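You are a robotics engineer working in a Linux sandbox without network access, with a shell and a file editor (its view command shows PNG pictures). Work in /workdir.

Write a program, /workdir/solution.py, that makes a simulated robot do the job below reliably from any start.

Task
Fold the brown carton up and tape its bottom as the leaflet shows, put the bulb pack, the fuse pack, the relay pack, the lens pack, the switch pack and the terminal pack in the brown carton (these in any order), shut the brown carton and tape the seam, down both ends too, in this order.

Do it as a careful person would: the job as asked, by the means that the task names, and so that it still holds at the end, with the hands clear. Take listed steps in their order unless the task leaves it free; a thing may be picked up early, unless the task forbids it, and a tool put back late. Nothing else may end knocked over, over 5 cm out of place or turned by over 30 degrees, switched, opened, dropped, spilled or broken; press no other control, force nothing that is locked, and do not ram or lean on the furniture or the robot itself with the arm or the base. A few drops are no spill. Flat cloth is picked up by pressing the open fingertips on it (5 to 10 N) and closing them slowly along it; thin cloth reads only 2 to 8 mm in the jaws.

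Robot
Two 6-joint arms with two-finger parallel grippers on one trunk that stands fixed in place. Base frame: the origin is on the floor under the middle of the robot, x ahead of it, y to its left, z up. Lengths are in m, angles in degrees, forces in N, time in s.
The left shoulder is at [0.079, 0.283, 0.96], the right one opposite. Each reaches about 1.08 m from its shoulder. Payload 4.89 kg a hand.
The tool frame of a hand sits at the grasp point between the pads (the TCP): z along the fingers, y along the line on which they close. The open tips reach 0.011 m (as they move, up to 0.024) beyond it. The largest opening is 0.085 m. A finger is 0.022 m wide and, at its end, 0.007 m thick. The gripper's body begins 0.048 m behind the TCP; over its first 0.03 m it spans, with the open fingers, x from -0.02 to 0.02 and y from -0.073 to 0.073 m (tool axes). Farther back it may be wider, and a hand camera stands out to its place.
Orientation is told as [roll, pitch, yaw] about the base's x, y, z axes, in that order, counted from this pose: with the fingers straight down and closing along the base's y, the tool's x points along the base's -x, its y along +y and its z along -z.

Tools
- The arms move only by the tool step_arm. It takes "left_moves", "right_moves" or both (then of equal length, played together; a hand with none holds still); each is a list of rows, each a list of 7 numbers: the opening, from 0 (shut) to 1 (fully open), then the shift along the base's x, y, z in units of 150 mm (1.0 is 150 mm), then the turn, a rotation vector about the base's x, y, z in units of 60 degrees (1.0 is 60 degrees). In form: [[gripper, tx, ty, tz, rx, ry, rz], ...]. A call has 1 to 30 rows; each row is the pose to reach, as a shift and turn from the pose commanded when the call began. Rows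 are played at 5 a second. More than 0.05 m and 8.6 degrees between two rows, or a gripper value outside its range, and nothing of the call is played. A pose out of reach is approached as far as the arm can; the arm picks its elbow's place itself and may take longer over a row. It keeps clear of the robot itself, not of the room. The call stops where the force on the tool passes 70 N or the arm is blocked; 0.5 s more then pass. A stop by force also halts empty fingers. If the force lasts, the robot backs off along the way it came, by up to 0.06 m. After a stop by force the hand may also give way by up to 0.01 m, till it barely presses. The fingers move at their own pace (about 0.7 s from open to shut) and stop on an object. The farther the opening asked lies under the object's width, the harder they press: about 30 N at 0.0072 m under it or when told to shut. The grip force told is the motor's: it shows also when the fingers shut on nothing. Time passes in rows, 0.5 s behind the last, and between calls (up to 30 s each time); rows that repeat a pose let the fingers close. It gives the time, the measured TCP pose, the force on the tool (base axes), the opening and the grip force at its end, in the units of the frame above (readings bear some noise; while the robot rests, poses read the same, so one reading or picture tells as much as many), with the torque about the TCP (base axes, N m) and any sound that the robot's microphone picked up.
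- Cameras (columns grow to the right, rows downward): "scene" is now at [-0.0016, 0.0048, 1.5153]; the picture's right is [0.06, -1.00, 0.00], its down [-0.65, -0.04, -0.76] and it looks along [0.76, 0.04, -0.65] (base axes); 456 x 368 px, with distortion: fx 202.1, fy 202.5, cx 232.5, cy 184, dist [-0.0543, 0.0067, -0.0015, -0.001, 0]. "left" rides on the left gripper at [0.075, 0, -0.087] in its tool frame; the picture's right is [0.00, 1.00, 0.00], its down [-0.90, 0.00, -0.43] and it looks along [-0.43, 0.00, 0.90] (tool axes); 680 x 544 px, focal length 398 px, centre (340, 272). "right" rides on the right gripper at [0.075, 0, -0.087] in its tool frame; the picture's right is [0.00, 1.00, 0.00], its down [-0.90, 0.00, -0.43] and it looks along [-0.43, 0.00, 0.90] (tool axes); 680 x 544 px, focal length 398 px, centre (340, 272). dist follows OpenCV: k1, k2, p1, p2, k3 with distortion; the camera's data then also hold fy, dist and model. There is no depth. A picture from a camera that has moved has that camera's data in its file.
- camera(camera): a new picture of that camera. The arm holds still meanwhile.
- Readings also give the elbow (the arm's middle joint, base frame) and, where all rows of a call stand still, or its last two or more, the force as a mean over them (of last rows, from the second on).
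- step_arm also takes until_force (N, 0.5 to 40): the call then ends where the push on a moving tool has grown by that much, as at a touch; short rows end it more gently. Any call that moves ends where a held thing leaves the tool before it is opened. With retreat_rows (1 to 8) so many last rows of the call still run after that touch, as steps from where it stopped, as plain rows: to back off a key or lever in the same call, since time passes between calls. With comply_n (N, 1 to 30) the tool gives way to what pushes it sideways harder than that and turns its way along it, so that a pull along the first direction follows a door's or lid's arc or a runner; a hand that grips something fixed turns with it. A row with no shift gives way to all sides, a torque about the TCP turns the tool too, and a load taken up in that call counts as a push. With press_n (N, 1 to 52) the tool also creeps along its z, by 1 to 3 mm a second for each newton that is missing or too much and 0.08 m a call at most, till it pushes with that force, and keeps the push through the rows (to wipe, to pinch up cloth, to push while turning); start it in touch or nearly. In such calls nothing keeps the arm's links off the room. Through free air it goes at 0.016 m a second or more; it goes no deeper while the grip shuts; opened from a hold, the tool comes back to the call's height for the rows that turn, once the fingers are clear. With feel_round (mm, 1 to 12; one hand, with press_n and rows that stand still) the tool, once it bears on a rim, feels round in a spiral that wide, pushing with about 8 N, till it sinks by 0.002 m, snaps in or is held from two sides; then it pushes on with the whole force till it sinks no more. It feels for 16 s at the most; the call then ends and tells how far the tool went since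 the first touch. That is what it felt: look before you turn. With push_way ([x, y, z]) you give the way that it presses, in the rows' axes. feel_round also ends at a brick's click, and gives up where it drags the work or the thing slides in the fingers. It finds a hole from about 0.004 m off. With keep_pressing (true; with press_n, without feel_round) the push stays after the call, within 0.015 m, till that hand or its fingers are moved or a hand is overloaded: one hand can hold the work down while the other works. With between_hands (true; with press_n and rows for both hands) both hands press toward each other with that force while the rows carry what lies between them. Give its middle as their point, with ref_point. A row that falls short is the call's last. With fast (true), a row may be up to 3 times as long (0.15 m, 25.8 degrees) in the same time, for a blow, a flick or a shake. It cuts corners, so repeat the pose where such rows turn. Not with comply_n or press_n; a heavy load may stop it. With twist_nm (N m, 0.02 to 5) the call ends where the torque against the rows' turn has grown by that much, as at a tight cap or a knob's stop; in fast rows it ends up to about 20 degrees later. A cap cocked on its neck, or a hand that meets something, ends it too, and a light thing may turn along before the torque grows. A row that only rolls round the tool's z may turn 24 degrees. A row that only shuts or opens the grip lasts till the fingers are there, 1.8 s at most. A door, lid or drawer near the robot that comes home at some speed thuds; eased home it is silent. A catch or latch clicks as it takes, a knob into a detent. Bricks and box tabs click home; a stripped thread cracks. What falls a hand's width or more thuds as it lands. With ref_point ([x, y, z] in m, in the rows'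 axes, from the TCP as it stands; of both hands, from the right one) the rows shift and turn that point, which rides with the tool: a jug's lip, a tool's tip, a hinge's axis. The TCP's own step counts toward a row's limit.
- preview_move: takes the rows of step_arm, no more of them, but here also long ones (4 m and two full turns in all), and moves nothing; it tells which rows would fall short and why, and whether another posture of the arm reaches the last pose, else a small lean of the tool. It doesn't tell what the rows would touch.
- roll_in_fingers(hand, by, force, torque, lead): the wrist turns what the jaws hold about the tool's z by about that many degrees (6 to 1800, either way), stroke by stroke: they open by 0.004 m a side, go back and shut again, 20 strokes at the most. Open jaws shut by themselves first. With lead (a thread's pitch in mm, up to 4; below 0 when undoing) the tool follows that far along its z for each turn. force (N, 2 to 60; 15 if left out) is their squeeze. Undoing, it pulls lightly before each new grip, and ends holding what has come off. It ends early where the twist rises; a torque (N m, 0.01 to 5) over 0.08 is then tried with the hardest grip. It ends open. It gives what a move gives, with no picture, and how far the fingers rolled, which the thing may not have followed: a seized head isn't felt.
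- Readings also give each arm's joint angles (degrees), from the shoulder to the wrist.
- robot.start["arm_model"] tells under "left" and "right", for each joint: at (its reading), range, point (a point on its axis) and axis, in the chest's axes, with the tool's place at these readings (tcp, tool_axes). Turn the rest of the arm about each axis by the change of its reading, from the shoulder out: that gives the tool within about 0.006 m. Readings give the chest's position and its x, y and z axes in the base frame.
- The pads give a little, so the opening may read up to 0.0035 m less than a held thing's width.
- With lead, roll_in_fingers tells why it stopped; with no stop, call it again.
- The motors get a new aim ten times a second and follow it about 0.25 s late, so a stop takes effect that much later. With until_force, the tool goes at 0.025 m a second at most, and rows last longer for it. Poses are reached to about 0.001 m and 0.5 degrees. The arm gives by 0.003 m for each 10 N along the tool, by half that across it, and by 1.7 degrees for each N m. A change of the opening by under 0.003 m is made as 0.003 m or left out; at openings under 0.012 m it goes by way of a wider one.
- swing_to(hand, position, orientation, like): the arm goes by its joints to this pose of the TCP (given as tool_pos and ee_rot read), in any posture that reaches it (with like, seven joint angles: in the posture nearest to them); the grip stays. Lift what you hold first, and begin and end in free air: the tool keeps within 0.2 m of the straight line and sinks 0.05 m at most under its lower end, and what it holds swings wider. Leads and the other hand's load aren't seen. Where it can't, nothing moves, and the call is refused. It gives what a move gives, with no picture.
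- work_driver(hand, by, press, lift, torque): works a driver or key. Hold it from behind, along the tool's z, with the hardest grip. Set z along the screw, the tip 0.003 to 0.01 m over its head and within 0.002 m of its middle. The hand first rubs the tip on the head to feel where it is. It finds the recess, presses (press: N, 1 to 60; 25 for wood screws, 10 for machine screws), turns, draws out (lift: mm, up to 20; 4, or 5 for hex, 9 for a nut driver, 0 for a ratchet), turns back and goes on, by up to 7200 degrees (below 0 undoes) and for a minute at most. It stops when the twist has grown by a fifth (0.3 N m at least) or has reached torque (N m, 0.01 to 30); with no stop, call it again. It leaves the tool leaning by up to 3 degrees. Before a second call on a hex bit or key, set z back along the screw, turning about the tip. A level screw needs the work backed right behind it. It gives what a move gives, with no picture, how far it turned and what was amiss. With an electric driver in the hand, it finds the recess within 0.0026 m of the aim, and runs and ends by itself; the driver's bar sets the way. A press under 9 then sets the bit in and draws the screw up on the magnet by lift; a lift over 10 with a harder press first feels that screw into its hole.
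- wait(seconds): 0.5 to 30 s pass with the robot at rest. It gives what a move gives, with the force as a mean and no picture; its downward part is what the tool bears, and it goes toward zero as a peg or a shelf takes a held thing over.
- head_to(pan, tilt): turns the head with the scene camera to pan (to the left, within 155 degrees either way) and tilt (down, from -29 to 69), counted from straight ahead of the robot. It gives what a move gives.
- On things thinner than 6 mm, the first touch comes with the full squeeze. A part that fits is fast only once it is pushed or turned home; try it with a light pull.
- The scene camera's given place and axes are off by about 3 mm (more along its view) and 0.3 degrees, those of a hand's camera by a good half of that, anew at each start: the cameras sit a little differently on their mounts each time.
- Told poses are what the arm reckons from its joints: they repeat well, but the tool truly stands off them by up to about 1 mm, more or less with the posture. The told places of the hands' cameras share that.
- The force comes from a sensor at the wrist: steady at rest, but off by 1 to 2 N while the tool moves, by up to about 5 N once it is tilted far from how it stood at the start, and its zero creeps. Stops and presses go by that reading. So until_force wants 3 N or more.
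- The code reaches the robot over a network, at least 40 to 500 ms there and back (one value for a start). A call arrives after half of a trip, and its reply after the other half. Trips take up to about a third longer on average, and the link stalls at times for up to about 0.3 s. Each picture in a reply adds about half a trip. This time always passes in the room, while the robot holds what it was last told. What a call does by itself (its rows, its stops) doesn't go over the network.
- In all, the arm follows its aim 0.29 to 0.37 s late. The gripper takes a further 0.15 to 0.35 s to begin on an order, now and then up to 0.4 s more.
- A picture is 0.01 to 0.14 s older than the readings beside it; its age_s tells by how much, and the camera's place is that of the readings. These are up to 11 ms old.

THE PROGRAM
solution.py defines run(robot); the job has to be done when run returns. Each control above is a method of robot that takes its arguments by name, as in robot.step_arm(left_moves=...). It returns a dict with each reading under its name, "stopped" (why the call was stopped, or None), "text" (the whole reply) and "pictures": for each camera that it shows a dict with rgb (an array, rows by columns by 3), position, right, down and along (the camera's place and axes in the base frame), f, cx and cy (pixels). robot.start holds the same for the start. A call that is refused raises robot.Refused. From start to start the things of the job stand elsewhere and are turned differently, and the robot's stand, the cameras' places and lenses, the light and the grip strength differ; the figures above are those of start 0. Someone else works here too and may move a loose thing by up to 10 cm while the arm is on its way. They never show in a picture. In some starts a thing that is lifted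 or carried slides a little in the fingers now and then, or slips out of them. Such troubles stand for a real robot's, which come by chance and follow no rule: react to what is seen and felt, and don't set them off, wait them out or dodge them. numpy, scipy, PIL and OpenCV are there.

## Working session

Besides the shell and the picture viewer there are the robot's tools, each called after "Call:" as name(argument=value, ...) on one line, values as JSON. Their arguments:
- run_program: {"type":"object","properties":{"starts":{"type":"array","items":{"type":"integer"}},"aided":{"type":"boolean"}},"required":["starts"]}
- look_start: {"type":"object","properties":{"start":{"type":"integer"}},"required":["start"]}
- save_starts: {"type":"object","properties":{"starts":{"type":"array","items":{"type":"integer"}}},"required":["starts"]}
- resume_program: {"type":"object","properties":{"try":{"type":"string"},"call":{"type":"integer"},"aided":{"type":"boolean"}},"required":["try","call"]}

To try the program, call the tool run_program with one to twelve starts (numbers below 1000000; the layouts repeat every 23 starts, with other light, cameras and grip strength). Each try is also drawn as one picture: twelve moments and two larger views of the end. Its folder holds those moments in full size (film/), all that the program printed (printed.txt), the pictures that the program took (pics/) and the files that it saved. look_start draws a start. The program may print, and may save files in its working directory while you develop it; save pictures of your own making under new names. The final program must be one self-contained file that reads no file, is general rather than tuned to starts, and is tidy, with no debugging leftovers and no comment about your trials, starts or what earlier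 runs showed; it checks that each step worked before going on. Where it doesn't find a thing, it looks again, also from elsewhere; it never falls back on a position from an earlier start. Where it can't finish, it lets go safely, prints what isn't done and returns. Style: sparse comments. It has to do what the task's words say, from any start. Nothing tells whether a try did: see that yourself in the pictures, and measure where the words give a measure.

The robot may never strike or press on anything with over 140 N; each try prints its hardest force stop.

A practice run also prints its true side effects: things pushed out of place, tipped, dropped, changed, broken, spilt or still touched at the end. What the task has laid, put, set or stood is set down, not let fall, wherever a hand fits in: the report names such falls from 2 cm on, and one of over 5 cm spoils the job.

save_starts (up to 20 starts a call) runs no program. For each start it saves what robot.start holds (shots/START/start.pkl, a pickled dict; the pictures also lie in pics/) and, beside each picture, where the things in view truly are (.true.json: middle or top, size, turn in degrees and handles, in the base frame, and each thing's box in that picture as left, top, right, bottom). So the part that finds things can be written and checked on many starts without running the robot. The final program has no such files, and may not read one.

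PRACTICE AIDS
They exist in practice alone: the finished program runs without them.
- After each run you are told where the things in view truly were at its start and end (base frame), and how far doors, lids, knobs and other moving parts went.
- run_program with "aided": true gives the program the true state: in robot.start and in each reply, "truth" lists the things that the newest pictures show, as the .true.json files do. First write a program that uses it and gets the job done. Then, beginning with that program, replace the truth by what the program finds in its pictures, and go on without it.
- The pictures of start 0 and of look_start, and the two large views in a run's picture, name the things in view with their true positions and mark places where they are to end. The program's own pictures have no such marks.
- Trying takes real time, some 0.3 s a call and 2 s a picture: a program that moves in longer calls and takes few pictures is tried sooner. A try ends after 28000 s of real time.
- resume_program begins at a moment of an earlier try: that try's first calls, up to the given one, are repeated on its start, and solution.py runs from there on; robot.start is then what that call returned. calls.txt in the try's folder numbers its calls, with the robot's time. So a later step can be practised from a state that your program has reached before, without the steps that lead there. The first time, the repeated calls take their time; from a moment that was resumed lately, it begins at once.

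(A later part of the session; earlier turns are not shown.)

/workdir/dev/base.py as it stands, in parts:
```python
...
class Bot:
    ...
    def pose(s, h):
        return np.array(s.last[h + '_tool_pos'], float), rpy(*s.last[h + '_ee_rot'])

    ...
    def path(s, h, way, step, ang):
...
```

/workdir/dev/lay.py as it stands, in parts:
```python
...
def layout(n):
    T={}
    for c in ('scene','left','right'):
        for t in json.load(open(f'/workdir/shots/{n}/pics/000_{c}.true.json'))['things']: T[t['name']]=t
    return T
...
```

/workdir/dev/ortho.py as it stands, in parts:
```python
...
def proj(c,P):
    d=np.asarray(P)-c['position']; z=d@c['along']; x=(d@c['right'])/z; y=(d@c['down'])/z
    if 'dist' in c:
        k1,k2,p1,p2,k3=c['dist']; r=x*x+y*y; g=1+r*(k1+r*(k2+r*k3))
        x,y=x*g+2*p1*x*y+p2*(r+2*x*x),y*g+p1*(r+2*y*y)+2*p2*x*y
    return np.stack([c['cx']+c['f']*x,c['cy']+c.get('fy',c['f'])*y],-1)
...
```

View /tmp/m.png

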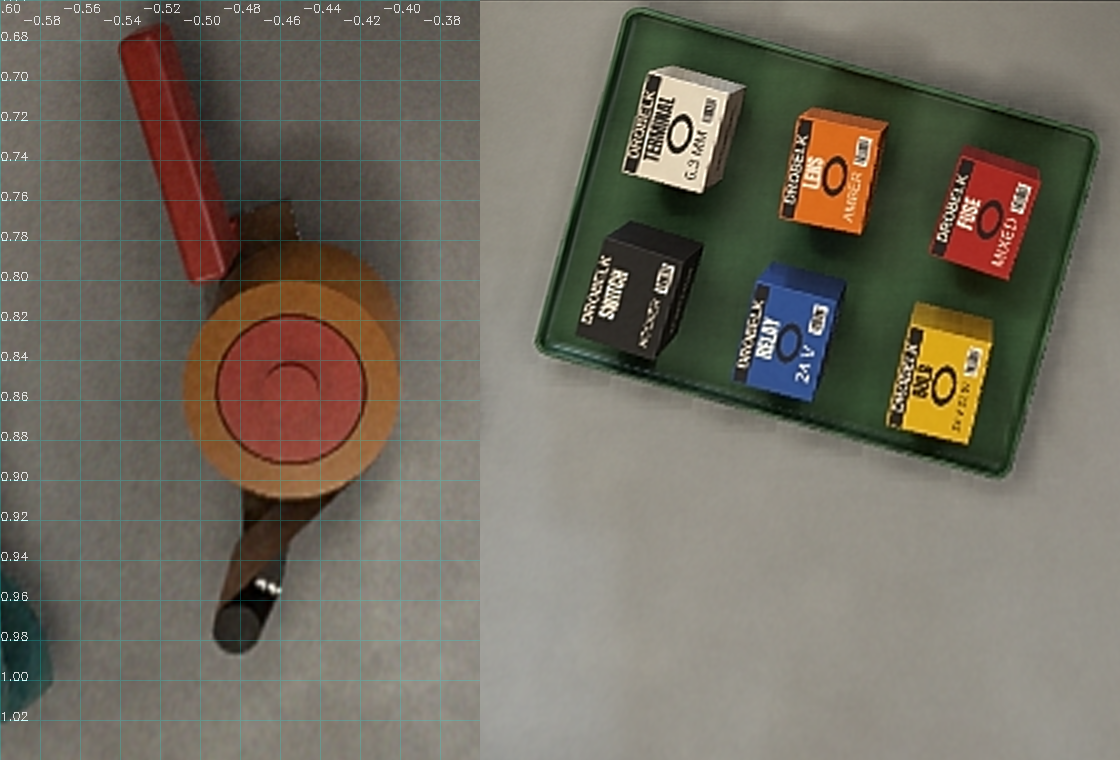

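```bash
mkdir -p /workdir/src && cd /workdir/src && cat > a_geo.py <<'EOF'
"""Folds up a carton, tapes its bottom, packs it, shuts it and tapes its top, with two arms."""
import itertools
import math
import re
from collections import namedtuple
from dataclasses import dataclass, replace

import cv2
import numpy as np
from scipy.ndimage import gaussian_filter1d
from scipy.spatial.transform import Rotation

EX, EY, EZ = np.eye(3)
DOWN = np.diag([-1.0, 1.0, -1.0])
LEFT, RIGHT = 'left', 'right'
SIDE = {LEFT: 1, RIGHT: -1}
OTHER = {LEFT: RIGHT, RIGHT: LEFT}
TABLE = 0.72
LONG, SHORT, WALL, FLAP, CARD = 0.21, 0.15, 0.096, 0.076, 0.0036
PACK = (0.052, 0.042, 0.036)
SPAN = 0.085

Pose = namedtuple('Pose', 'p R g')
Box = namedtuple('Box', 'c R half')


class Failed(Exception):
    pass


# ---------------------------------------------------------------- geometry

def vec(*a):
    return np.array(a, float)


def unit(v):
    return v / np.linalg.norm(v)


def sin(deg):
    return math.sin(math.radians(deg))


def cos(deg):
    return math.cos(math.radians(deg))


def cross(a, b):
    return vec(a[1] * b[2] - a[2] * b[1], a[2] * b[0] - a[0] * b[2], a[0] * b[1] - a[1] * b[0])


def wrap(deg, period=360):
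    return (deg + period / 2) % period - period / 2


def heading(deg):
    return vec(cos(deg), sin(deg), 0)


def bearing(v):
    return math.degrees(math.atan2(v[1], v[0]))


def turn(axis, deg):
    x, y, z = unit(axis)
    k = np.array([[0, -z, y], [z, 0, -x], [-y, x, 0]])
    return np.eye(3) + sin(deg) * k + (1 - cos(deg)) * k @ k


def rotvec(R):
    return np.degrees(Rotation.from_matrix(R).as_rotvec())


def axes(x, y):
    return np.column_stack([x, y, cross(x, y)])


def frame(z, y):
    """Tool axes with the fingers along z, closing as nearly along y as that allows."""
    z = unit(z)
    y = unit(y - z * (y @ z))
    return np.column_stack([cross(y, z), y, z])


def leaning(yaw, lean):
    """Tool axes with the fingers swung from straight down toward the heading yaw."""
    return frame(heading(yaw) * sin(lean) - EZ * cos(lean), heading(yaw + 90))


def shifted(pose, by, g=None):
    return Pose(pose.p + by, pose.R, pose.g if g is None else g)


def backed(pose, by, g=None):
    return shifted(pose, -by * pose.R[:, 2], g)


def carried(pose, R, source, target):
    """The pose that moves a held thing's point source to target and turns the thing by R."""
    return Pose(target + R @ (pose.p - source), R @ pose.R, pose.g)


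def steps(a, b, most):
    return np.linspace(a, b, max(1, math.ceil(abs(b - a) / most)) + 1)[1:]


def tip_reach(g):
    """How far the fingertips stand beyond the TCP at the opening g."""
    return math.sqrt(0.0568 ** 2 - (g * SPAN / 2 - 0.0054) ** 2) - 0.032


def tips_at(point, R, g):
    return Pose(point - R[:, 2] * tip_reach(g), R, g)


def touching(point, normal, R, g):
    """The pose that sets the fingertips' nearest corner on the plane through point."""
    half = 0.011 * abs(R[:, 0] @ normal) + (g * SPAN / 2 + 0.007) * abs(R[:, 1] @ normal)
    return tips_at(point + normal * half, R, g)


def gap(balls, boxes):
    """The least distance between balls (rows of x, y, z, radius) and boxes."""
    if not len(boxes) or not len(balls):
        return 1.0
    c, R, half = (np.array(v) for v in zip(*boxes))
    d = np.abs((balls[None, :, :3] - c[:, None]) @ R) - half[:, None]
    d = np.linalg.norm(np.maximum(d, 0), axis=2) + np.minimum(d.max(axis=2), 0)
    return float((d - balls[:, 3]).min())


def apart(a, b):
    return float((np.linalg.norm(a[:, None, :3] - b[None, :, :3], axis=2) - a[:, None, 3] - b[None, :, 3]).min())


def placed(balls, p, R):
    return np.column_stack([balls[:, :3] @ R.T + p, balls[:, 3]])


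# ---------------------------------------------------------------- the arms

UPPER, FORE, OFFSET, WRIST, TOOL = 0.425, 0.392, 0.134, 0.1, 0.242
LIMITS = np.array([[-170, 170], [-95, 112], [2, 164], [-66, 273], [-170, 170], [-175, 175]])
BODY = np.array([[0, 0, -0.26, 0.046], [0, 0, -0.21, 0.044], [0, 0, -0.165, 0.042], [0, 0, -0.125, 0.04],
                 [0, 0, -0.1, 0.034], [-0.046, 0, -0.094, 0.016], [-0.046, 0, -0.112, 0.016],
                 [0.08, 0, -0.098, 0.018], [0.058, 0, -0.11, 0.01],
                 [0, 0.052, -0.088, 0.019], [0, -0.052, -0.088, 0.019]])


def shoulder(h):
    return vec(0.06, 0.42 * SIDE[h], 0.96)


def joints(h, pose):
    """The six joint angles for a tool pose with the elbow up, or None out of reach."""
    k, (x, y, z) = SIDE[h], pose.R.T
    d = pose.p - TOOL * z - shoulder(h)
    radius = math.hypot(d[0], d[1])
    if radius < 0.2:
        return None
    head = bearing(d) + k * math.degrees(math.asin(OFFSET / radius))
    ahead, across = heading(head), heading(head + 90)
    link = unit(cross(z, across))
    d = d - WRIST * link
    far, high = d @ ahead, d[2]
    c = (far ** 2 + high ** 2 - UPPER ** 2 - FORE ** 2) / (2 * UPPER * FORE)
    if abs(c) > 1:
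        return None
    bend = math.degrees(math.acos(c))
    lift = bearing((high, far)) - bearing((UPPER + FORE * c, FORE * sin(bend)))
    return vec(-k * head, lift, bend, (lift + bend + bearing((link @ ahead, link[2])) + 76) % 360 - 76,
               bearing((-k * z @ across, z @ cross(across, link))), -k * bearing((-link @ x, link @ y)))


def chain(h, q):
    """Elbow, forearm end, first wrist point, wrist, the arm plane's outer normal and the tool axes."""
    k = SIDE[h]
    ahead, across = heading(-k * q[0]), heading(90 - k * q[0])
    elbow = shoulder(h) + UPPER * (ahead * sin(q[1]) + EZ * cos(q[1]))
    end = elbow + FORE * (ahead * sin(q[1] + q[2]) + EZ * cos(q[1] + q[2]))
    rise = q[3] - q[1] - q[2]
    link = ahead * cos(rise) + EZ * sin(rise)
    z = cross(across, link) * sin(q[4]) - k * across * cos(q[4])
    x = k * cross(z, link) * sin(q[5]) - link * cos(q[5])
    first = end - k * across * OFFSET
    return elbow, end, first, first + WRIST * link, k * across, axes(x, cross(z, x))


def tool_pose(h, q, g):
    *_, wrist, _, R = chain(h, q)
    return Pose(wrist + TOOL * R[:, 2], R, g)


def freedom(q):
    """Room left to the reach and the joint limits, in metres or their like."""
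    stretch = math.sqrt(UPPER ** 2 + FORE ** 2 + 2 * UPPER * FORE * cos(q[2]))
    limit = min((q - LIMITS[:, 0]).min(), (LIMITS[:, 1] - q).min(), q[4] - 12, 168 - q[4])
    return min(UPPER + FORE - stretch, limit * 0.0025)


def hand_balls(pose, fingers=True):
    w = pose.g * SPAN / 2
    tip = tip_reach(pose.g)
    rows = [(0.036 + w * 0.55, -0.066, 0.016), (0.016 + w, tip - 0.06, 0.017)]
    if fingers:
        rows += [(0.006 + w, tip - 0.035, 0.012), (0.002 + w, tip - 0.02, 0.01), (0.001 + w, tip - 0.008, 0.008)]
    pairs = [(0, s * y, z, r) for y, z, r in rows for s in (1, -1)]
    return placed(np.vstack([BODY, pairs]), pose.p, pose.R)


def link_balls(h, q):
    elbow, end, first, wrist, out, _ = chain(h, q)
    rows = [(*(elbow + (end - elbow) * t), 0.046) for t in np.linspace(0.15, 1, 7)]
    rows += [(*(shoulder(h) + (elbow - shoulder(h)) * t - out * 0.138), 0.065) for t in np.linspace(0.4, 1, 5)]
    rows += [(*p, 0.047) for p in (end + out * 0.015, (end + first) / 2, first * 1.2 - wrist * 0.2, (first + wrist) / 2)]
    return np.array(rows + [(*elbow, 0.07)])


# ---------------------------------------------------------------- the things

@dataclass(frozen=True)
class Carton:
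    """Walls' middle (x, y), the seam's heading, the corner angle and the upper flaps' inward angles."""
    x: float
    y: float
    yaw: float
    stance: str = 'inverted'
    corner: float = 90.0
    short: float = 0.0
    long: float = 0.0

    @property
    def e(self):
        return heading(self.yaw)

    @property
    def f(self):
        return heading(self.yaw + 90)

    @property
    def middle(self):
        height = {'flat': 0, 'inverted': FLAP + WALL / 2, 'side': CARD + SHORT / 2, 'upright': CARD + WALL / 2}
        return vec(self.x, self.y, TABLE + height[self.stance])

    @property
    def lid(self):
        return self.middle + EZ * (WALL / 2 + CARD)

    def crease(self, kind, k):
        """Middle, direction and outward normal of the upper crease of a long or short flap."""
        d = heading(self.yaw + self.corner)
        if kind == 'long':
            return self.middle + k * d * SHORT / 2 + EZ * WALL / 2, self.e, k * self.f
        return self.middle + k * self.e * LONG / 2 + EZ * (WALL / 2 - 0.004), d, k * cross(d, EZ)

    def flap(self, kind, k, angle):
        """The crease's middle, the way up the flap and its outer normal, with the flap folded in by angle."""
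        crease, _, out = self.crease(kind, k)
        return crease, EZ * cos(angle) - out * sin(angle), out * cos(angle) + EZ * sin(angle)

    def boxes(self):
        e, f, mid, R = self.e, self.f, self.middle, axes(self.e, self.f)
        if self.stance == 'flat':
            layers = (-0.075, 0.105, 0.124, 0.0018, 0.0018), (0.075, 0.105, 0.124, 0.009, 0.003), (-0.105, 0.075, 0.12, 0.0075, 0.003)
            return [Box(mid + e * s + EZ * z, R, vec(a, b, c)) for s, a, b, z, c in layers]
        if self.stance == 'side':
            return [Box(mid - f * (FLAP - CARD) / 2, R, vec(LONG / 2 + CARD, (WALL + FLAP + CARD) / 2, SHORT / 2 + CARD))]
        out = []
        for (kind, length, angle), k in itertools.product((('long', LONG, self.long), ('short', SHORT, self.short)), (1, -1)):
            crease, along, normal = self.crease(kind, k)
            low = mid[2] * 2 - crease[2] - (FLAP if self.stance == 'inverted' else CARD)
            out.append(Box(vec(*crease[:2], (low + crease[2]) / 2) + normal * CARD / 2, np.column_stack([along, normal, EZ]),
                           vec(length / 2 + 0.002, CARD / 2, (crease[2] - low) / 2)))
            _, up, normal = self.flap(kind, k, angle)
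            out.append(Box(crease + up * FLAP / 2 + normal * CARD / 2, np.column_stack([along, normal, up]),
                           vec(length / 2 - 0.001, CARD / 2, FLAP / 2)))
        return out


@dataclass(frozen=True)
class Pack:
    x: float
    y: float
    yaw: float
    floor: float
    size: tuple = PACK

    @property
    def middle(self):
        return vec(self.x, self.y, self.floor + self.size[2] / 2)

    def boxes(self):
        return [Box(self.middle, turn(EZ, self.yaw), vec(*self.size) / 2)]


# The tape gun's own axes: x along the handle toward the head, y toward the roll, z along the roll's axis.
ROLL, ROLLER = vec(0.129, 0.027, 0), vec(0.2345, -0.032, 0)
ROLL_RADIUS, ROLLER_RADIUS, TAPE = 0.0535, 0.012, 0.05
GUN_BALLS = np.array([[-0.045, 0, 0, 0.02], [0, 0, 0, 0.02], [0.07, 0.02, 0, 0.03], [0.129, 0.027, 0, 0.059],
                      [0.19, 0, 0, 0.04], [0.2345, -0.032, 0, 0.028]])


@dataclass(frozen=True)
class Gun:
    x: float
    y: float
    yaw: float

    @property
    def middle(self):
        return vec(self.x, self.y, TABLE + 0.029)

    def boxes(self):
        R = turn(EZ, self.yaw)
        parts = ((0.005, 0, 0.066, 0.011, 0.017), (0.129, 0.027, 0.055, 0.055, 0.029), (0.21, -0.015, 0.04, 0.035, 0.029))
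        return [Box(self.middle + R @ vec(x, y, 0), R, vec(*half)) for x, y, *half in parts]

EOF
cat > b_see.py <<'EOF'

# ---------------------------------------------------------------- seeing

CORNERS = np.array(list(itertools.product((-1, 1), repeat=3)), float)
EDGES = np.array([(i, j) for i in range(8) for j in range(i) if np.abs(CORNERS[i] - CORNERS[j]).sum() == 2])
MAP_STEP, MAP_X, MAP_Y = 0.002, (0.45, 1.25), (-0.95, 0.6)
MAP = np.stack(np.meshgrid(np.arange(*MAP_X, MAP_STEP), np.arange(*MAP_Y, MAP_STEP), indexing='ij'), axis=-1)


def tints(rgb):
    """Lightness, warmth and greenness of white-balanced colours."""
    r, g, b = np.moveaxis(rgb, -1, 0)
    total = r + g + b + 0.08
    return np.stack([total / 3, (r - b) / total, (g - (r + b) / 2) / total], axis=-1).astype(np.float32)


class View:
    """A hand camera's picture with the pixels that the robot hides marked."""

    def __init__(self, picture, balls):
        self.eye = vec(*picture['position'])
        self.R = np.column_stack([picture['right'], picture['down'], picture['along']])
        self.f, self.centre = picture['f'], vec(picture['cx'], picture['cy'])
        self.rgb = cv2.GaussianBlur(np.asarray(picture['rgb'], np.float32), (0, 0), 0.7)
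        self.tint = None
        self.open = np.zeros(self.rgb.shape[:2], np.uint8)
        self.open[2:-2, 2:-2] = 1
        ring = np.array([heading(a) for a in range(0, 360, 30)])
        for *p, r in balls:
            ray = vec(*p) - self.eye
            if ray @ self.R[:, 2] > r:
                rim = self.project(p + ring @ frame(ray, self.R[:, 0]).T * (r * 1.15 + 0.002))
                cv2.fillConvexPoly(self.open, np.clip(rim, -3000, 3000).astype(np.int32), 0)

    def balance(self, white):
        self.tint = tints(self.rgb / white)

    def project(self, points):
        d = (points - self.eye) @ self.R
        return self.centre + self.f * d[..., :2] / np.maximum(d[..., 2:], 0.005)

    def on_plane(self, pixels, z):
        rays = np.concatenate([(pixels - self.centre) / self.f, np.ones_like(pixels[..., :1])], axis=-1) @ self.R.T
        return self.eye + rays * (z - self.eye[2]) / np.minimum(rays[..., 2:], -1e-3)

    def sample(self, image, pixels):
        pixels = pixels.astype(np.float32)
        return cv2.remap(image, pixels[..., 0], pixels[..., 1], cv2.INTER_LINEAR)

    def outline(self, boxes):
        mask = np.zeros_like(self.open)
        for box in boxes:
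            corners = np.clip(self.project(box.c + (CORNERS * box.half) @ box.R.T), -5000, 5000)
            cv2.fillConvexPoly(mask, cv2.convexHull(np.rint(corners * 16).astype(np.int32)), 1, shift=4)
        return mask

    def from_above(self, image, z, hidden=()):
        """The image laid on the level z of the map, and where it is valid."""
        pixels = self.project(np.dstack([MAP, np.full(MAP.shape[:2], z)]))
        return self.sample(image, pixels), self.sample(self.open & (1 - self.outline(hidden)), pixels) > 0


def blocked(eye, points, boxes):
    hit = np.zeros(len(points), bool)
    rays = eye - points
    rays /= np.linalg.norm(rays, axis=1, keepdims=True)
    for box in boxes:
        start, way = (points + rays * 0.0015 - box.c) @ box.R, rays @ box.R + 1e-9
        a, b = (-box.half - start) / way, (box.half - start) / way
        hit |= np.maximum(np.minimum(a, b).max(axis=1), 0) < np.maximum(a, b).min(axis=1)
    return hit


def edge_points(boxes, spacing):
    """Points along the boxes' longer edges, with their directions."""
    points, ways = [], []
    for box in boxes:
        corners = box.c + (CORNERS * box.half) @ box.R.T
        for a, b in corners[EDGES]:
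            length = math.dist(a, b)
            count = int(length / spacing + 0.501) if length > 0.015 else 0
            points += [a + (b - a) * (i + 0.5) / count for i in range(count)]
            ways += [(b - a) / length] * count
    return np.array(points), np.array(ways)


def contrast_profiles(view, boxes, points, ways, reach, hidden, edge):
    """For each visible edge point: its normal in the picture and how well each shift along that fits."""
    pixels = view.project(points)
    normals = (view.project(points + ways * 0.001) - pixels)[:, ::-1] * (1, -1)
    normals /= np.linalg.norm(normals, axis=1, keepdims=True) + 1e-9
    seen = (view.sample(view.open, pixels[None])[0] > 0) & ~blocked(view.eye, points, list(boxes) + list(hidden))
    pixels, normals = pixels[seen], normals[seen]
    if not seen.any():
        return seen, normals, np.zeros((0, 2 * reach + 1)), np.zeros(0, bool)
    filled = view.sample(view.outline(boxes), np.stack([pixels + normals * 2.2, pixels - normals * 2.2]))
    normals[filled[0] > filled[1]] *= -1
    rim = filled[0] != filled[1]
    line = pixels[:, None] + normals[:, None] * np.arange(-reach - 2, reach + 3)[:, None]
    tint, valid = view.sample(view.tint, line), view.sample(view.open, line) > 0
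    tint[..., 0] = 0.25 * np.log(tint[..., 0] + 0.12)
    change = (tint[:, :-4] + tint[:, 1:-3] - tint[:, 3:-1] - tint[:, 4:]) / 2
    score = np.tanh(np.linalg.norm(change, axis=2) / 0.12)
    if edge is not None:
        # card is warmer than the table, but not than the floor in front of it
        rim &= view.on_plane(pixels + normals * 4, TABLE)[:, 0] > edge + 0.003
        score = np.where(rim[:, None], np.tanh(np.maximum(change[..., 1], 0) / 0.06), 0.3 * score)
    return seen, normals, score * (valid[:, :-4] & valid[:, 4:]), rim


def fit(views, thing, spans, rounds=4, hidden=(), edge=None, spacing=0.012):
    """Shifts the named fields of thing, within spans, till its edges meet those in the pictures.

    Returns the thing and the mean fit of its outline, from 0 to 1."""
    names, span = list(spans), vec(*spans.values())
    draws = np.random.default_rng(0).uniform(-1, 1, (4000, len(span)))
    draws[0] = 0
    quality = 0.0
    for _ in range(rounds):
        boxes = thing.boxes()
        points, ways = edge_points(boxes, spacing)
        moved = [edge_points(replace(thing, **{n: getattr(thing, n) + s * 0.01}).boxes(), spacing)[0] for n, s in zip(names, span)]
        total, rims = np.zeros(len(draws)), []
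        for view in views:
            slopes = np.stack([view.project(m) - view.project(points) for m in moved], axis=2) * 100
            depth = np.median(np.linalg.norm(points - view.eye, axis=1))
            reach = int(np.clip(2.2 * span[0] * view.f / depth, 8, 120))
            seen, normals, score, rim = contrast_profiles(view, boxes, points, ways, reach, hidden, edge)
            if seen.any():
                shifts = draws @ np.einsum('ni,nij->jn', normals, slopes[seen])
                smooth = gaussian_filter1d(score, max(0.8, reach / 14), axis=1, mode='constant')
                at = np.clip(shifts + reach, 0, 2 * reach - 0.001)
                rows, low = np.arange(len(score)), at.astype(int)
                total += (smooth[rows, low] * (1 + low - at) + smooth[rows, low + 1] * (at - low)).sum(axis=1)
                rims.append((score[rim], low[:, rim]))
        best = int(total.argmax())
        thing = replace(thing, **{n: float(getattr(thing, n) + d) for n, d in zip(names, draws[best] * span)})
        slack = np.arange(-2, 4)[:, None]
        found = [s[np.arange(len(s)), np.clip(low[best] + slack, 0, s.shape[1] - 1)].max(axis=0) for s, low in rims]
        quality = float(sum(v.sum() for v in found) / (sum(len(v) for v in found) + 3))
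        span = span / 2.5
    return thing, quality


def largest(mask, opening=3):
    mask = cv2.morphologyEx(mask.astype(np.uint8), cv2.MORPH_OPEN, np.ones((opening, opening), np.uint8))
    count, labels, stats, _ = cv2.connectedComponentsWithStats(mask)
    return [labels == i for i in 1 + np.argsort(-stats[1:, cv2.CC_STAT_AREA])[:min(6, count - 1)]]


def rectangle(mask):
    """Middle, long side's heading, length and width of the rectangle round a patch of the map."""
    middle, (a, b), angle = cv2.minAreaRect(MAP[mask].astype(np.float32))
    return vec(*middle, 0), wrap(angle if a > b else angle + 90, 180), max(a, b), min(a, b)


def table_white(view):
    rgb, valid = view.from_above(view.rgb, TABLE)
    rgb = rgb[valid & (MAP[..., 0] > 0.7) & (MAP[..., 0] < 1.0) & (MAP[..., 1] < 0.15)]
    tint = tints(rgb / 128)
    grey = (np.abs(tint[:, 1] - 0.02) < 0.1) & (np.abs(tint[:, 2]) < 0.05) & (tint[:, 0] > 0.4)
    if grey.sum() < 500:
        raise Failed('the table was not seen')
    return np.median(rgb[grey], axis=0)


def top_map(views, z, hidden=()):
    """The tints of the views laid on the level z; each place from the camera that is nearest above it."""
    out, nearest = np.full((*MAP.shape[:2], 3), np.nan, np.float32), np.full(MAP.shape[:2], 9.0)
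    for view in views:
        tint, valid = view.from_above(view.tint, z, hidden)
        distance = np.linalg.norm(MAP - view.eye[:2], axis=2)
        valid &= distance < nearest
        out[valid], nearest[valid] = tint[valid], distance[valid]
    return np.moveaxis(out, -1, 0)


def find_table(views):
    """The front edge's x and the top's left end."""
    light, warm, green = top_map(views, TABLE)
    patches = largest((np.abs(warm) < 0.06) & (np.abs(green) < 0.035) & (light > 0.45), 5)
    if not patches or patches[0].sum() < 20000:
        return None
    grey = patches[0]
    fronts = MAP[grey.argmax(axis=0), 0, 0][grey.sum(axis=0) > 30]
    ends = MAP[0, grey.shape[1] - 1 - grey[:, ::-1].argmax(axis=1), 1][grey.sum(axis=1) > 30]
    return float(np.percentile(fronts, 35)), float(np.percentile(ends, 60))


def find_tray(views, top):
    light, warm, green = top_map(views, TABLE + 0.008)
    for patch in largest(top & (green > 0.06) & (warm > -0.1) & (warm < 0.12)):
        middle, yaw, length, width = rectangle(patch)
        if abs(length - 0.26) < 0.035 and abs(width - 0.19) < 0.035:
            return Box(middle + EZ * (TABLE + 0.006), turn(EZ, yaw), vec(0.13, 0.095, 0.006))


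def find_flat_carton(views, top, edge):
    light, warm, green = top_map(views, TABLE + 0.008)
    card = top & (warm > 0.11) & (warm < 0.32) & (np.abs(green) < 0.04)
    for patch in largest(cv2.morphologyEx(card.astype(np.uint8), cv2.MORPH_CLOSE, np.ones((3, 3))), 11):
        middle, yaw, length, width = rectangle(patch)
        if 0.3 < length < 0.42 and 0.17 < width < 0.3:
            guess = Carton(*middle[:2], wrap(yaw + 90, 180) - 90, 'flat')
            carton, quality = fit(views, guess, dict(x=0.04, y=0.04, yaw=8), edge=edge)
            if quality > 0.6:
                return carton


def find_gun(views, top):
    """The gun lying on either side, from its round red hub and its long red handle."""
    light, warm, green = top_map(views, TABLE + 0.054)
    patches = largest(top & (warm > 0.14) & (green < -0.075))
    for hub in patches:
        centre, _, length, width = rectangle(hub)
        if not 0.064 < width <= length < 0.088:
            continue
        light, warm, green = top_map(views, TABLE + 0.042)
        for handle in largest(top & (warm > 0.14) & (green < -0.075) & (np.linalg.norm(MAP - centre[:2], axis=2) > 0.068)):
            middle, yaw, length, width = rectangle(handle)
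            if 0.09 < length < 0.15 and width < 0.045 and 0.1 < math.dist(middle, centre) < 0.16:
                yaw += 180 * (heading(yaw) @ (centre - middle) < 0)
                origin = middle + heading(yaw) * ((centre - middle) @ heading(yaw) - ROLL[0])
                if (centre - middle) @ heading(yaw + 90) > 0.01:
                    return Gun(*origin[:2], yaw)


PACK_TINTS = {
    'bulb': lambda light, warm, green: (warm > 0.25) & (green > 0.05),
    'fuse': lambda light, warm, green: (warm > 0.25) & (green < -0.13),
    'relay': lambda light, warm, green: warm < -0.16,
    'lens': lambda light, warm, green: (warm > 0.33) & (green > -0.13) & (green < 0.05),
    'switch': lambda light, warm, green: (light < 0.4) & (np.abs(green) < 0.035) & (np.abs(warm) < 0.1),
    'terminal': lambda light, warm, green: (light > 1.25) & (np.abs(warm) < 0.09) & (np.abs(green) < 0.04),
}


def floor_at(tray, x, y):
    inside = (np.abs((vec(x, y, 0) - tray.c) @ tray.R)[:2] < tray.half[:2]).all()
    return TABLE + 0.004 * inside


def fit_pack(views, guesses, hidden):
    rough = [fit(views, g, dict(x=0.014, y=0.014, yaw=25), 2, hidden, spacing=0.005) for g in guesses]
    best = max(rough, key=lambda found: found[1])[0]
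    return fit(views, best, dict(x=0.003, y=0.003, yaw=6), 2, hidden, spacing=0.005)


def find_packs(views, names, top, tray, hidden):
    """The named packs by their colours; each may stand on any of its sides."""
    tint = top_map(views, TABLE + 0.038, hidden)
    found = {}
    for name in names:
        share = cv2.blur((PACK_TINTS[name](*tint) & top).astype(np.float32), (21, 21))
        for _ in range(3):
            x, y = MAP[np.unravel_index(share.argmax(), share.shape)]
            if share.max() < 0.15:
                break
            floor, (a, b, c) = floor_at(tray, x, y), PACK
            pack, quality = fit_pack(views, [Pack(x, y, yaw, floor) for yaw in (0, 45, 90, 135)], hidden)
            if quality < 0.75:
                for size in ((a, c, b), (b, c, a)):
                    other = fit_pack(views, [Pack(x, y, yaw, floor, size) for yaw in (0, 45, 90, 135)], hidden)
                    if other[1] > quality + 0.08:
                        pack, quality = other
            if quality > 0.45:
                found[name] = pack
                break
            share[np.linalg.norm(MAP - (x, y), axis=2) < 0.04] = 0
    return found

EOF
cat > /workdir/dev/lib.py <<'EOF'
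import glob, json, sys, time
import numpy as np
from PIL import Image
np.set_printoptions(linewidth=200, suppress=True, precision=4)
for f in sorted(glob.glob('/workdir/src/[a-y]_*.py')):
    exec(compile(open(f).read(), f, 'exec'), globals())
def load(f):
    c = json.load(open(f.replace('.png', '.json')))
    c['rgb'] = np.array(Image.open(f).convert('RGB'))
    return c
def hand_of(c, g):
    R = np.column_stack([c['right'], c['down'], c['along']]) @ np.column_stack([(0, 1, 0), (-0.903, 0, -0.43), (-0.43, 0, 0.903)]).T
    return Pose(vec(*c['position']) - R @ vec(0.075, 0, -0.087), R, g)
def view(f, g=1, white=None):
    c = load(f); v = View(c, hand_balls(hand_of(c, g)))
    v.white = table_white(v) if white is None else white
    v.balance(v.white)
    return v
def draw(v, boxes, col=(0, 255, 0)):
    im = v.rgb.clip(0, 255).astype(np.uint8).copy()
    im[v.open == 0] = im[v.open == 0] // 2 + np.array([0, 0, 90], np.uint8)
    P, _ = edge_points(boxes, 0.003)
    for u in v.project(P[~blocked(v.eye, P, boxes)]):
        if abs(u).max() < 2000: cv2.circle(im, tuple(np.rint(u).astype(int)), 0, col, -1)
    return im
EOF
cat > /tmp/t1.py <<'EOF'
exec(open('/workdir/dev/lib.py').read())
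sys.path.insert(0,'/workdir/dev'); from lay import layout
import pickle
ims=[]; W={}
for n in (2,6,9,11,12,13,16,17):
    T=layout(n); t0=time.time()
    V=[view(f) for f in sorted(glob.glob(f'/workdir/runs/031_start{n}/pics/00[1-9]*.png'))]
    edge,end=find_table(V)
    top=(MAP[...,0]>edge+0.004)&(MAP[...,0]<edge+0.45)&(MAP[...,1]<end-0.004)
    tray=find_tray(V,top); c=find_flat_carton(V,top,edge); g=find_gun(V,top); t1=time.time()
    P=find_packs(V,PACK_TINTS,top,tray,(c.boxes() if c else [])+(g.boxes() if g else []))
    err=[(k[0],*np.round(1000*(p.middle-T[k+' pack']['centre']))[:2].astype(int).tolist(),round(wrap(p.yaw-T[k+' pack']['yaw'],180)),p.size==PACK or 'SIDE') for k,p in P.items()]
    tc=T.get('brown carton')
    print(n,'edge %.3f end %.3f'%(edge,end),'tray',tray and tray.c[:2],'cart',c and tc and (np.round(1000*(c.middle-c.e*0.075-tc['centre']))[:2],round(c.yaw-tc['yaw'],1)),g and np.round([g.x,g.y,g.yaw],3),'%.1f %.1f'%(t1-t0,time.time()-t1))
    print('    ',err)
    W[n]=(edge,end,tuple(tray),c and (c.x,c.y,c.yaw),g and (g.x,g.y,g.yaw),{k:(p.x,p.y,p.yaw,p.floor) for k,p in P.items()})
    if n in(2,13): ims.append(np.hstack([draw(v,[b for t in [c,g,*P.values()] if t for b in t.boxes()]+[tray]) for v in V]))
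Image.fromarray(np.vstack(ims)).save('/tmp/m.png'); pickle.dump(W,open('/workdir/dev/worlds.pkl','wb'))
EOF
python3 /tmp/t1.py
```

```text
2 edge 0.676 end 0.176 tray [0.861  0.0085] cart (array([-1., -4.]), 0.3) [ 0.788 -0.661 10.62 ] 0.6 2.4
     [('b', 1, -2, 79, True), ('f', -1, -3, -1, True), ('l', -1, -3, -1, True), ('s', 0, -2, 1, True)]
6 edge 0.676 end 0.176 tray [0.8794 0.0062] cart (array([-1., -3.]), -0.3) None 0.6 2.2
     [('b', 1, -4, 1, True), ('f', -19, -730, 23, True), ('l', 2, -2, 2, True), ('s', -14, 28, 1, True), ('t', 1, -1, -1, True)]
9 edge 0.676 end 0.328 tray [0.9127 0.1671] cart (array([ 0., -3.]), 0.3) None 0.5 1.3
     [('b', 1, -1, 2, True), ('f', 1, -1, 0, True), ('r', 1, -1, 2, True), ('l', -23, -606, -67, True), ('s', 0, 1, -74, True), ('t', -1, -1, -2, True)]
11 edge 0.584 end 0.280 tray [0.7088 0.103 ] cart (array([-1., -3.]), -0.5) [ 0.683 -0.568  8.13 ] 0.5 2.1
     [('b', -2, 0, 0, True), ('f', -2, 0, 0, True), ('l', -2, 1, -2, True), ('s', -1, 0, -1, True), ('t', -2, 0, 0, True)]
12 edge 0.584 end 0.228 tray [0.7994 0.0672] cart (array([-2., -2.]), 0.5) [ 0.708 -0.665 18.435] 0.5 2.4
     [('b', -3, -1, 1, True), ('f', -4, -1, 1, True), ('r', 192, -811, -23, True), ('l', -3, -1, 1, True), ('s', -3, -2, 0, True)]
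13 edge 0.630 end 0.374 tray [0.8266 0.23  ] cart (array([-1., -3.]), 0.5) [ 0.735 -0.512 18.435] 0.5 1.3
     [('b', -1, -3, 3, True), ('f', 0, -3, 3, True), ('l', -1, -3, 1, True), ('s', 0, -3, 1, True), ('t', -2, -4, 0, True)]
16 edge 0.678 end 0.228 tray [0.8774 0.0384] cart (array([ 1., -4.]), -0.5) None 0.5 3.0
     [('b', 0, -3, -1, 'SIDE'), ('f', -38, -720, -32, True), ('l', 1, -2, 0, True), ('s', 1, -4, 0, True)]
17 edge 0.676 end 0.226 tray [0.8897 0.0631] cart None [ 0.788 -0.613  9.866] 0.5 2.0
     [('b', -2, -1, 2, True), ('f', -28, 18, 3, True), ('r', 202, -860, 47, True), ('l', -11, 1, 88, 'SIDE'), ('s', -2, -2, 4, True), ('t', -3, -2, -1, True)]
```

View /tmp/m.png

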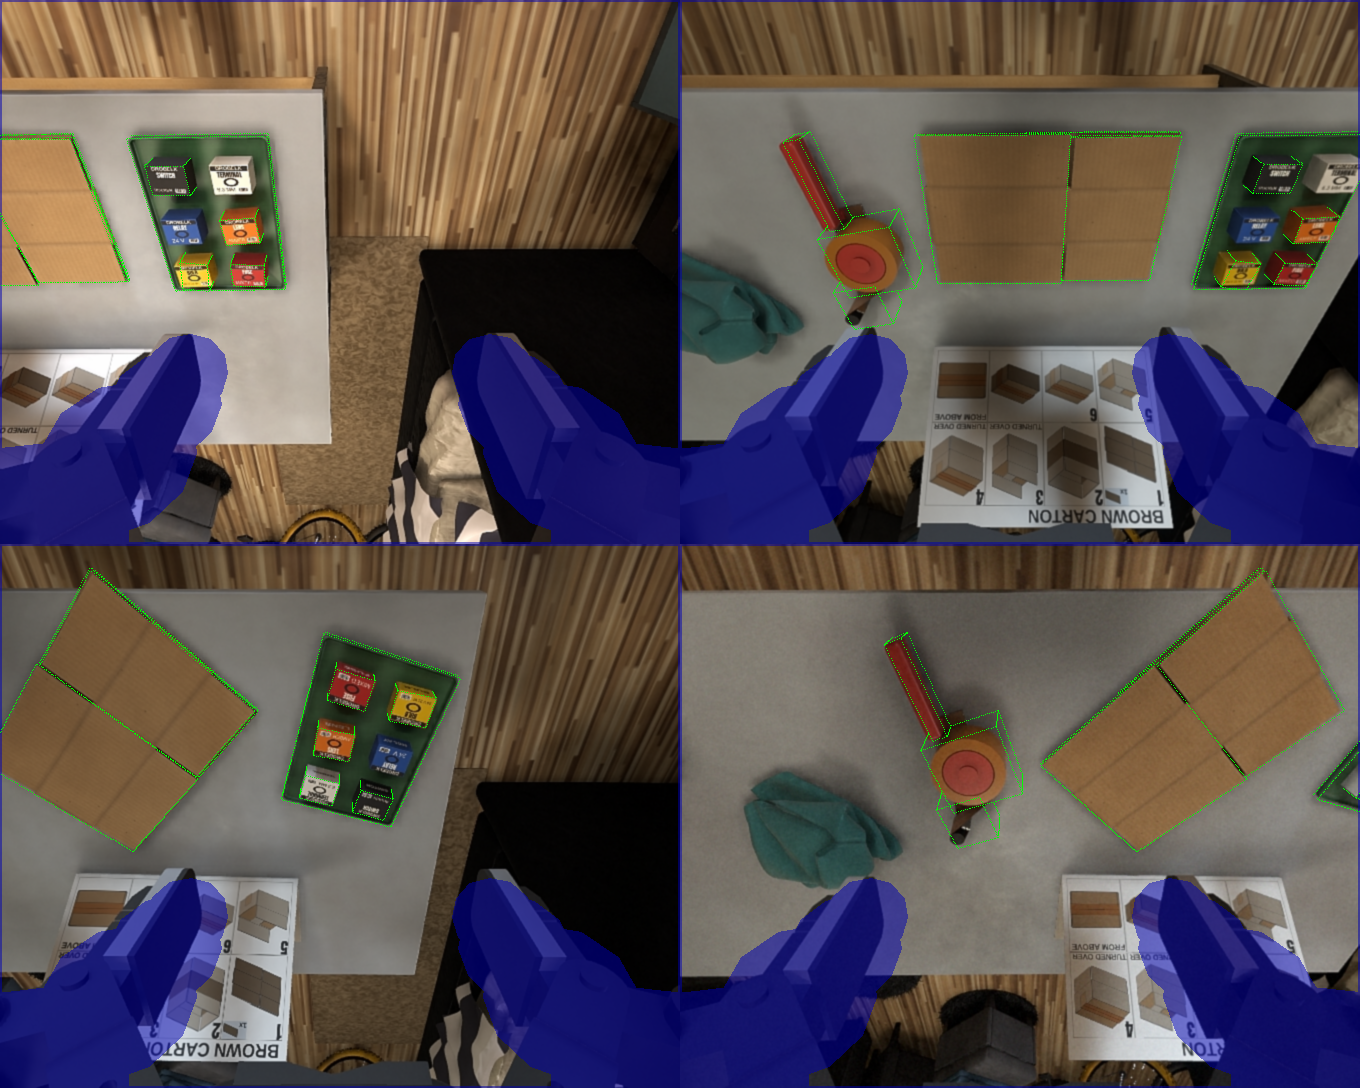

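```bash
cat > /tmp/t2.py <<'EOF'
exec(open('/workdir/dev/lib.py').read())
sys.path.insert(0,'/workdir/dev'); from lay import layout
import matplotlib
EOF
cat > /tmp/t2.py <<'EOF'
exec(open('/workdir/dev/lib.py').read())
sys.path.insert(0,'/workdir/dev'); from lay import layout
rows=[]
for n in (2,6,9,11,12,13,16,17):
    T=layout(n)
    V=[view(f) for f in sorted(glob.glob(f'/workdir/runs/031_start{n}/pics/00[1-9]*.png'))]
    M=top_map(V,0.76); s=''
    for k in PACK_TINTS:
        t=T[k+' pack']; d=(MAP-t['centre'][:2])@turn(EZ,t['yaw'])[:2,:2]
        x=M[:,(abs(d[...,0])<0.022)&(abs(d[...,1])<0.017)]
        sat=np.hypot(x[1],x[2])
        sel=x[0]<np.percentile(x[0],40) if k=='switch' else x[0]>np.percentile(x[0],60) if k=='terminal' else sat>np.percentile(sat,60)
        s+=' %s(%.2f %.2f %.2f)'%(k[0],*np.median(x[:,sel],1))
    print(n,s)
    rows.append(np.hstack([v.rgb.clip(0,255).astype(np.uint8)[30:340] for v in V])) if n in (6,9,17) else None
Image.fromarray(np.vstack(rows)).save('/tmp/m.png')
EOF
python3 /tmp/t2.py
```

```text
2  b(1.01 0.32 0.11) f(0.68 0.38 -0.17) r(0.72 -0.29 -0.06) l(0.85 0.41 -0.02) s(0.37 0.03 -0.00) t(1.43 -0.01 0.01)
6  b(0.98 0.37 0.09) f(0.63 0.41 -0.19) r(0.70 -0.29 -0.06) l(0.84 0.44 -0.04) s(0.37 0.03 -0.00) t(1.47 0.02 0.00)
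9  b(0.89 0.44 0.11) f(0.60 0.44 -0.20) r(0.61 -0.31 -0.06) l(0.81 0.43 -0.05) s(0.34 0.03 0.00) t(1.37 0.02 0.00)
11  b(0.95 0.44 0.11) f(0.58 0.48 -0.22) r(0.67 -0.33 -0.06) l(0.82 0.49 -0.04) s(0.33 0.03 0.00) t(1.46 0.03 0.00)
12  b(1.01 0.41 0.11) f(0.64 0.41 -0.18) r(0.66 -0.31 -0.06) l(0.85 0.46 -0.04) s(0.33 0.04 0.00) t(1.44 0.03 0.00)
13  b(0.95 0.46 0.11) f(0.60 0.49 -0.23) r(0.62 -0.35 -0.07) l(0.84 0.49 -0.05) s(0.30 0.02 -0.00) t(1.51 0.02 -0.00)
16  b(1.02 0.37 0.09) f(0.65 0.39 -0.18) r(0.68 -0.29 -0.06) l(0.86 0.44 -0.05) s(0.36 0.03 -0.00) t(1.50 0.03 0.00)
17  b(0.96 0.43 0.10) f(0.64 0.42 -0.19) r(0.66 -0.31 -0.06) l(0.84 0.43 -0.05) s(0.32 0.04 -0.00) t(1.44 0.02 0.00)
```

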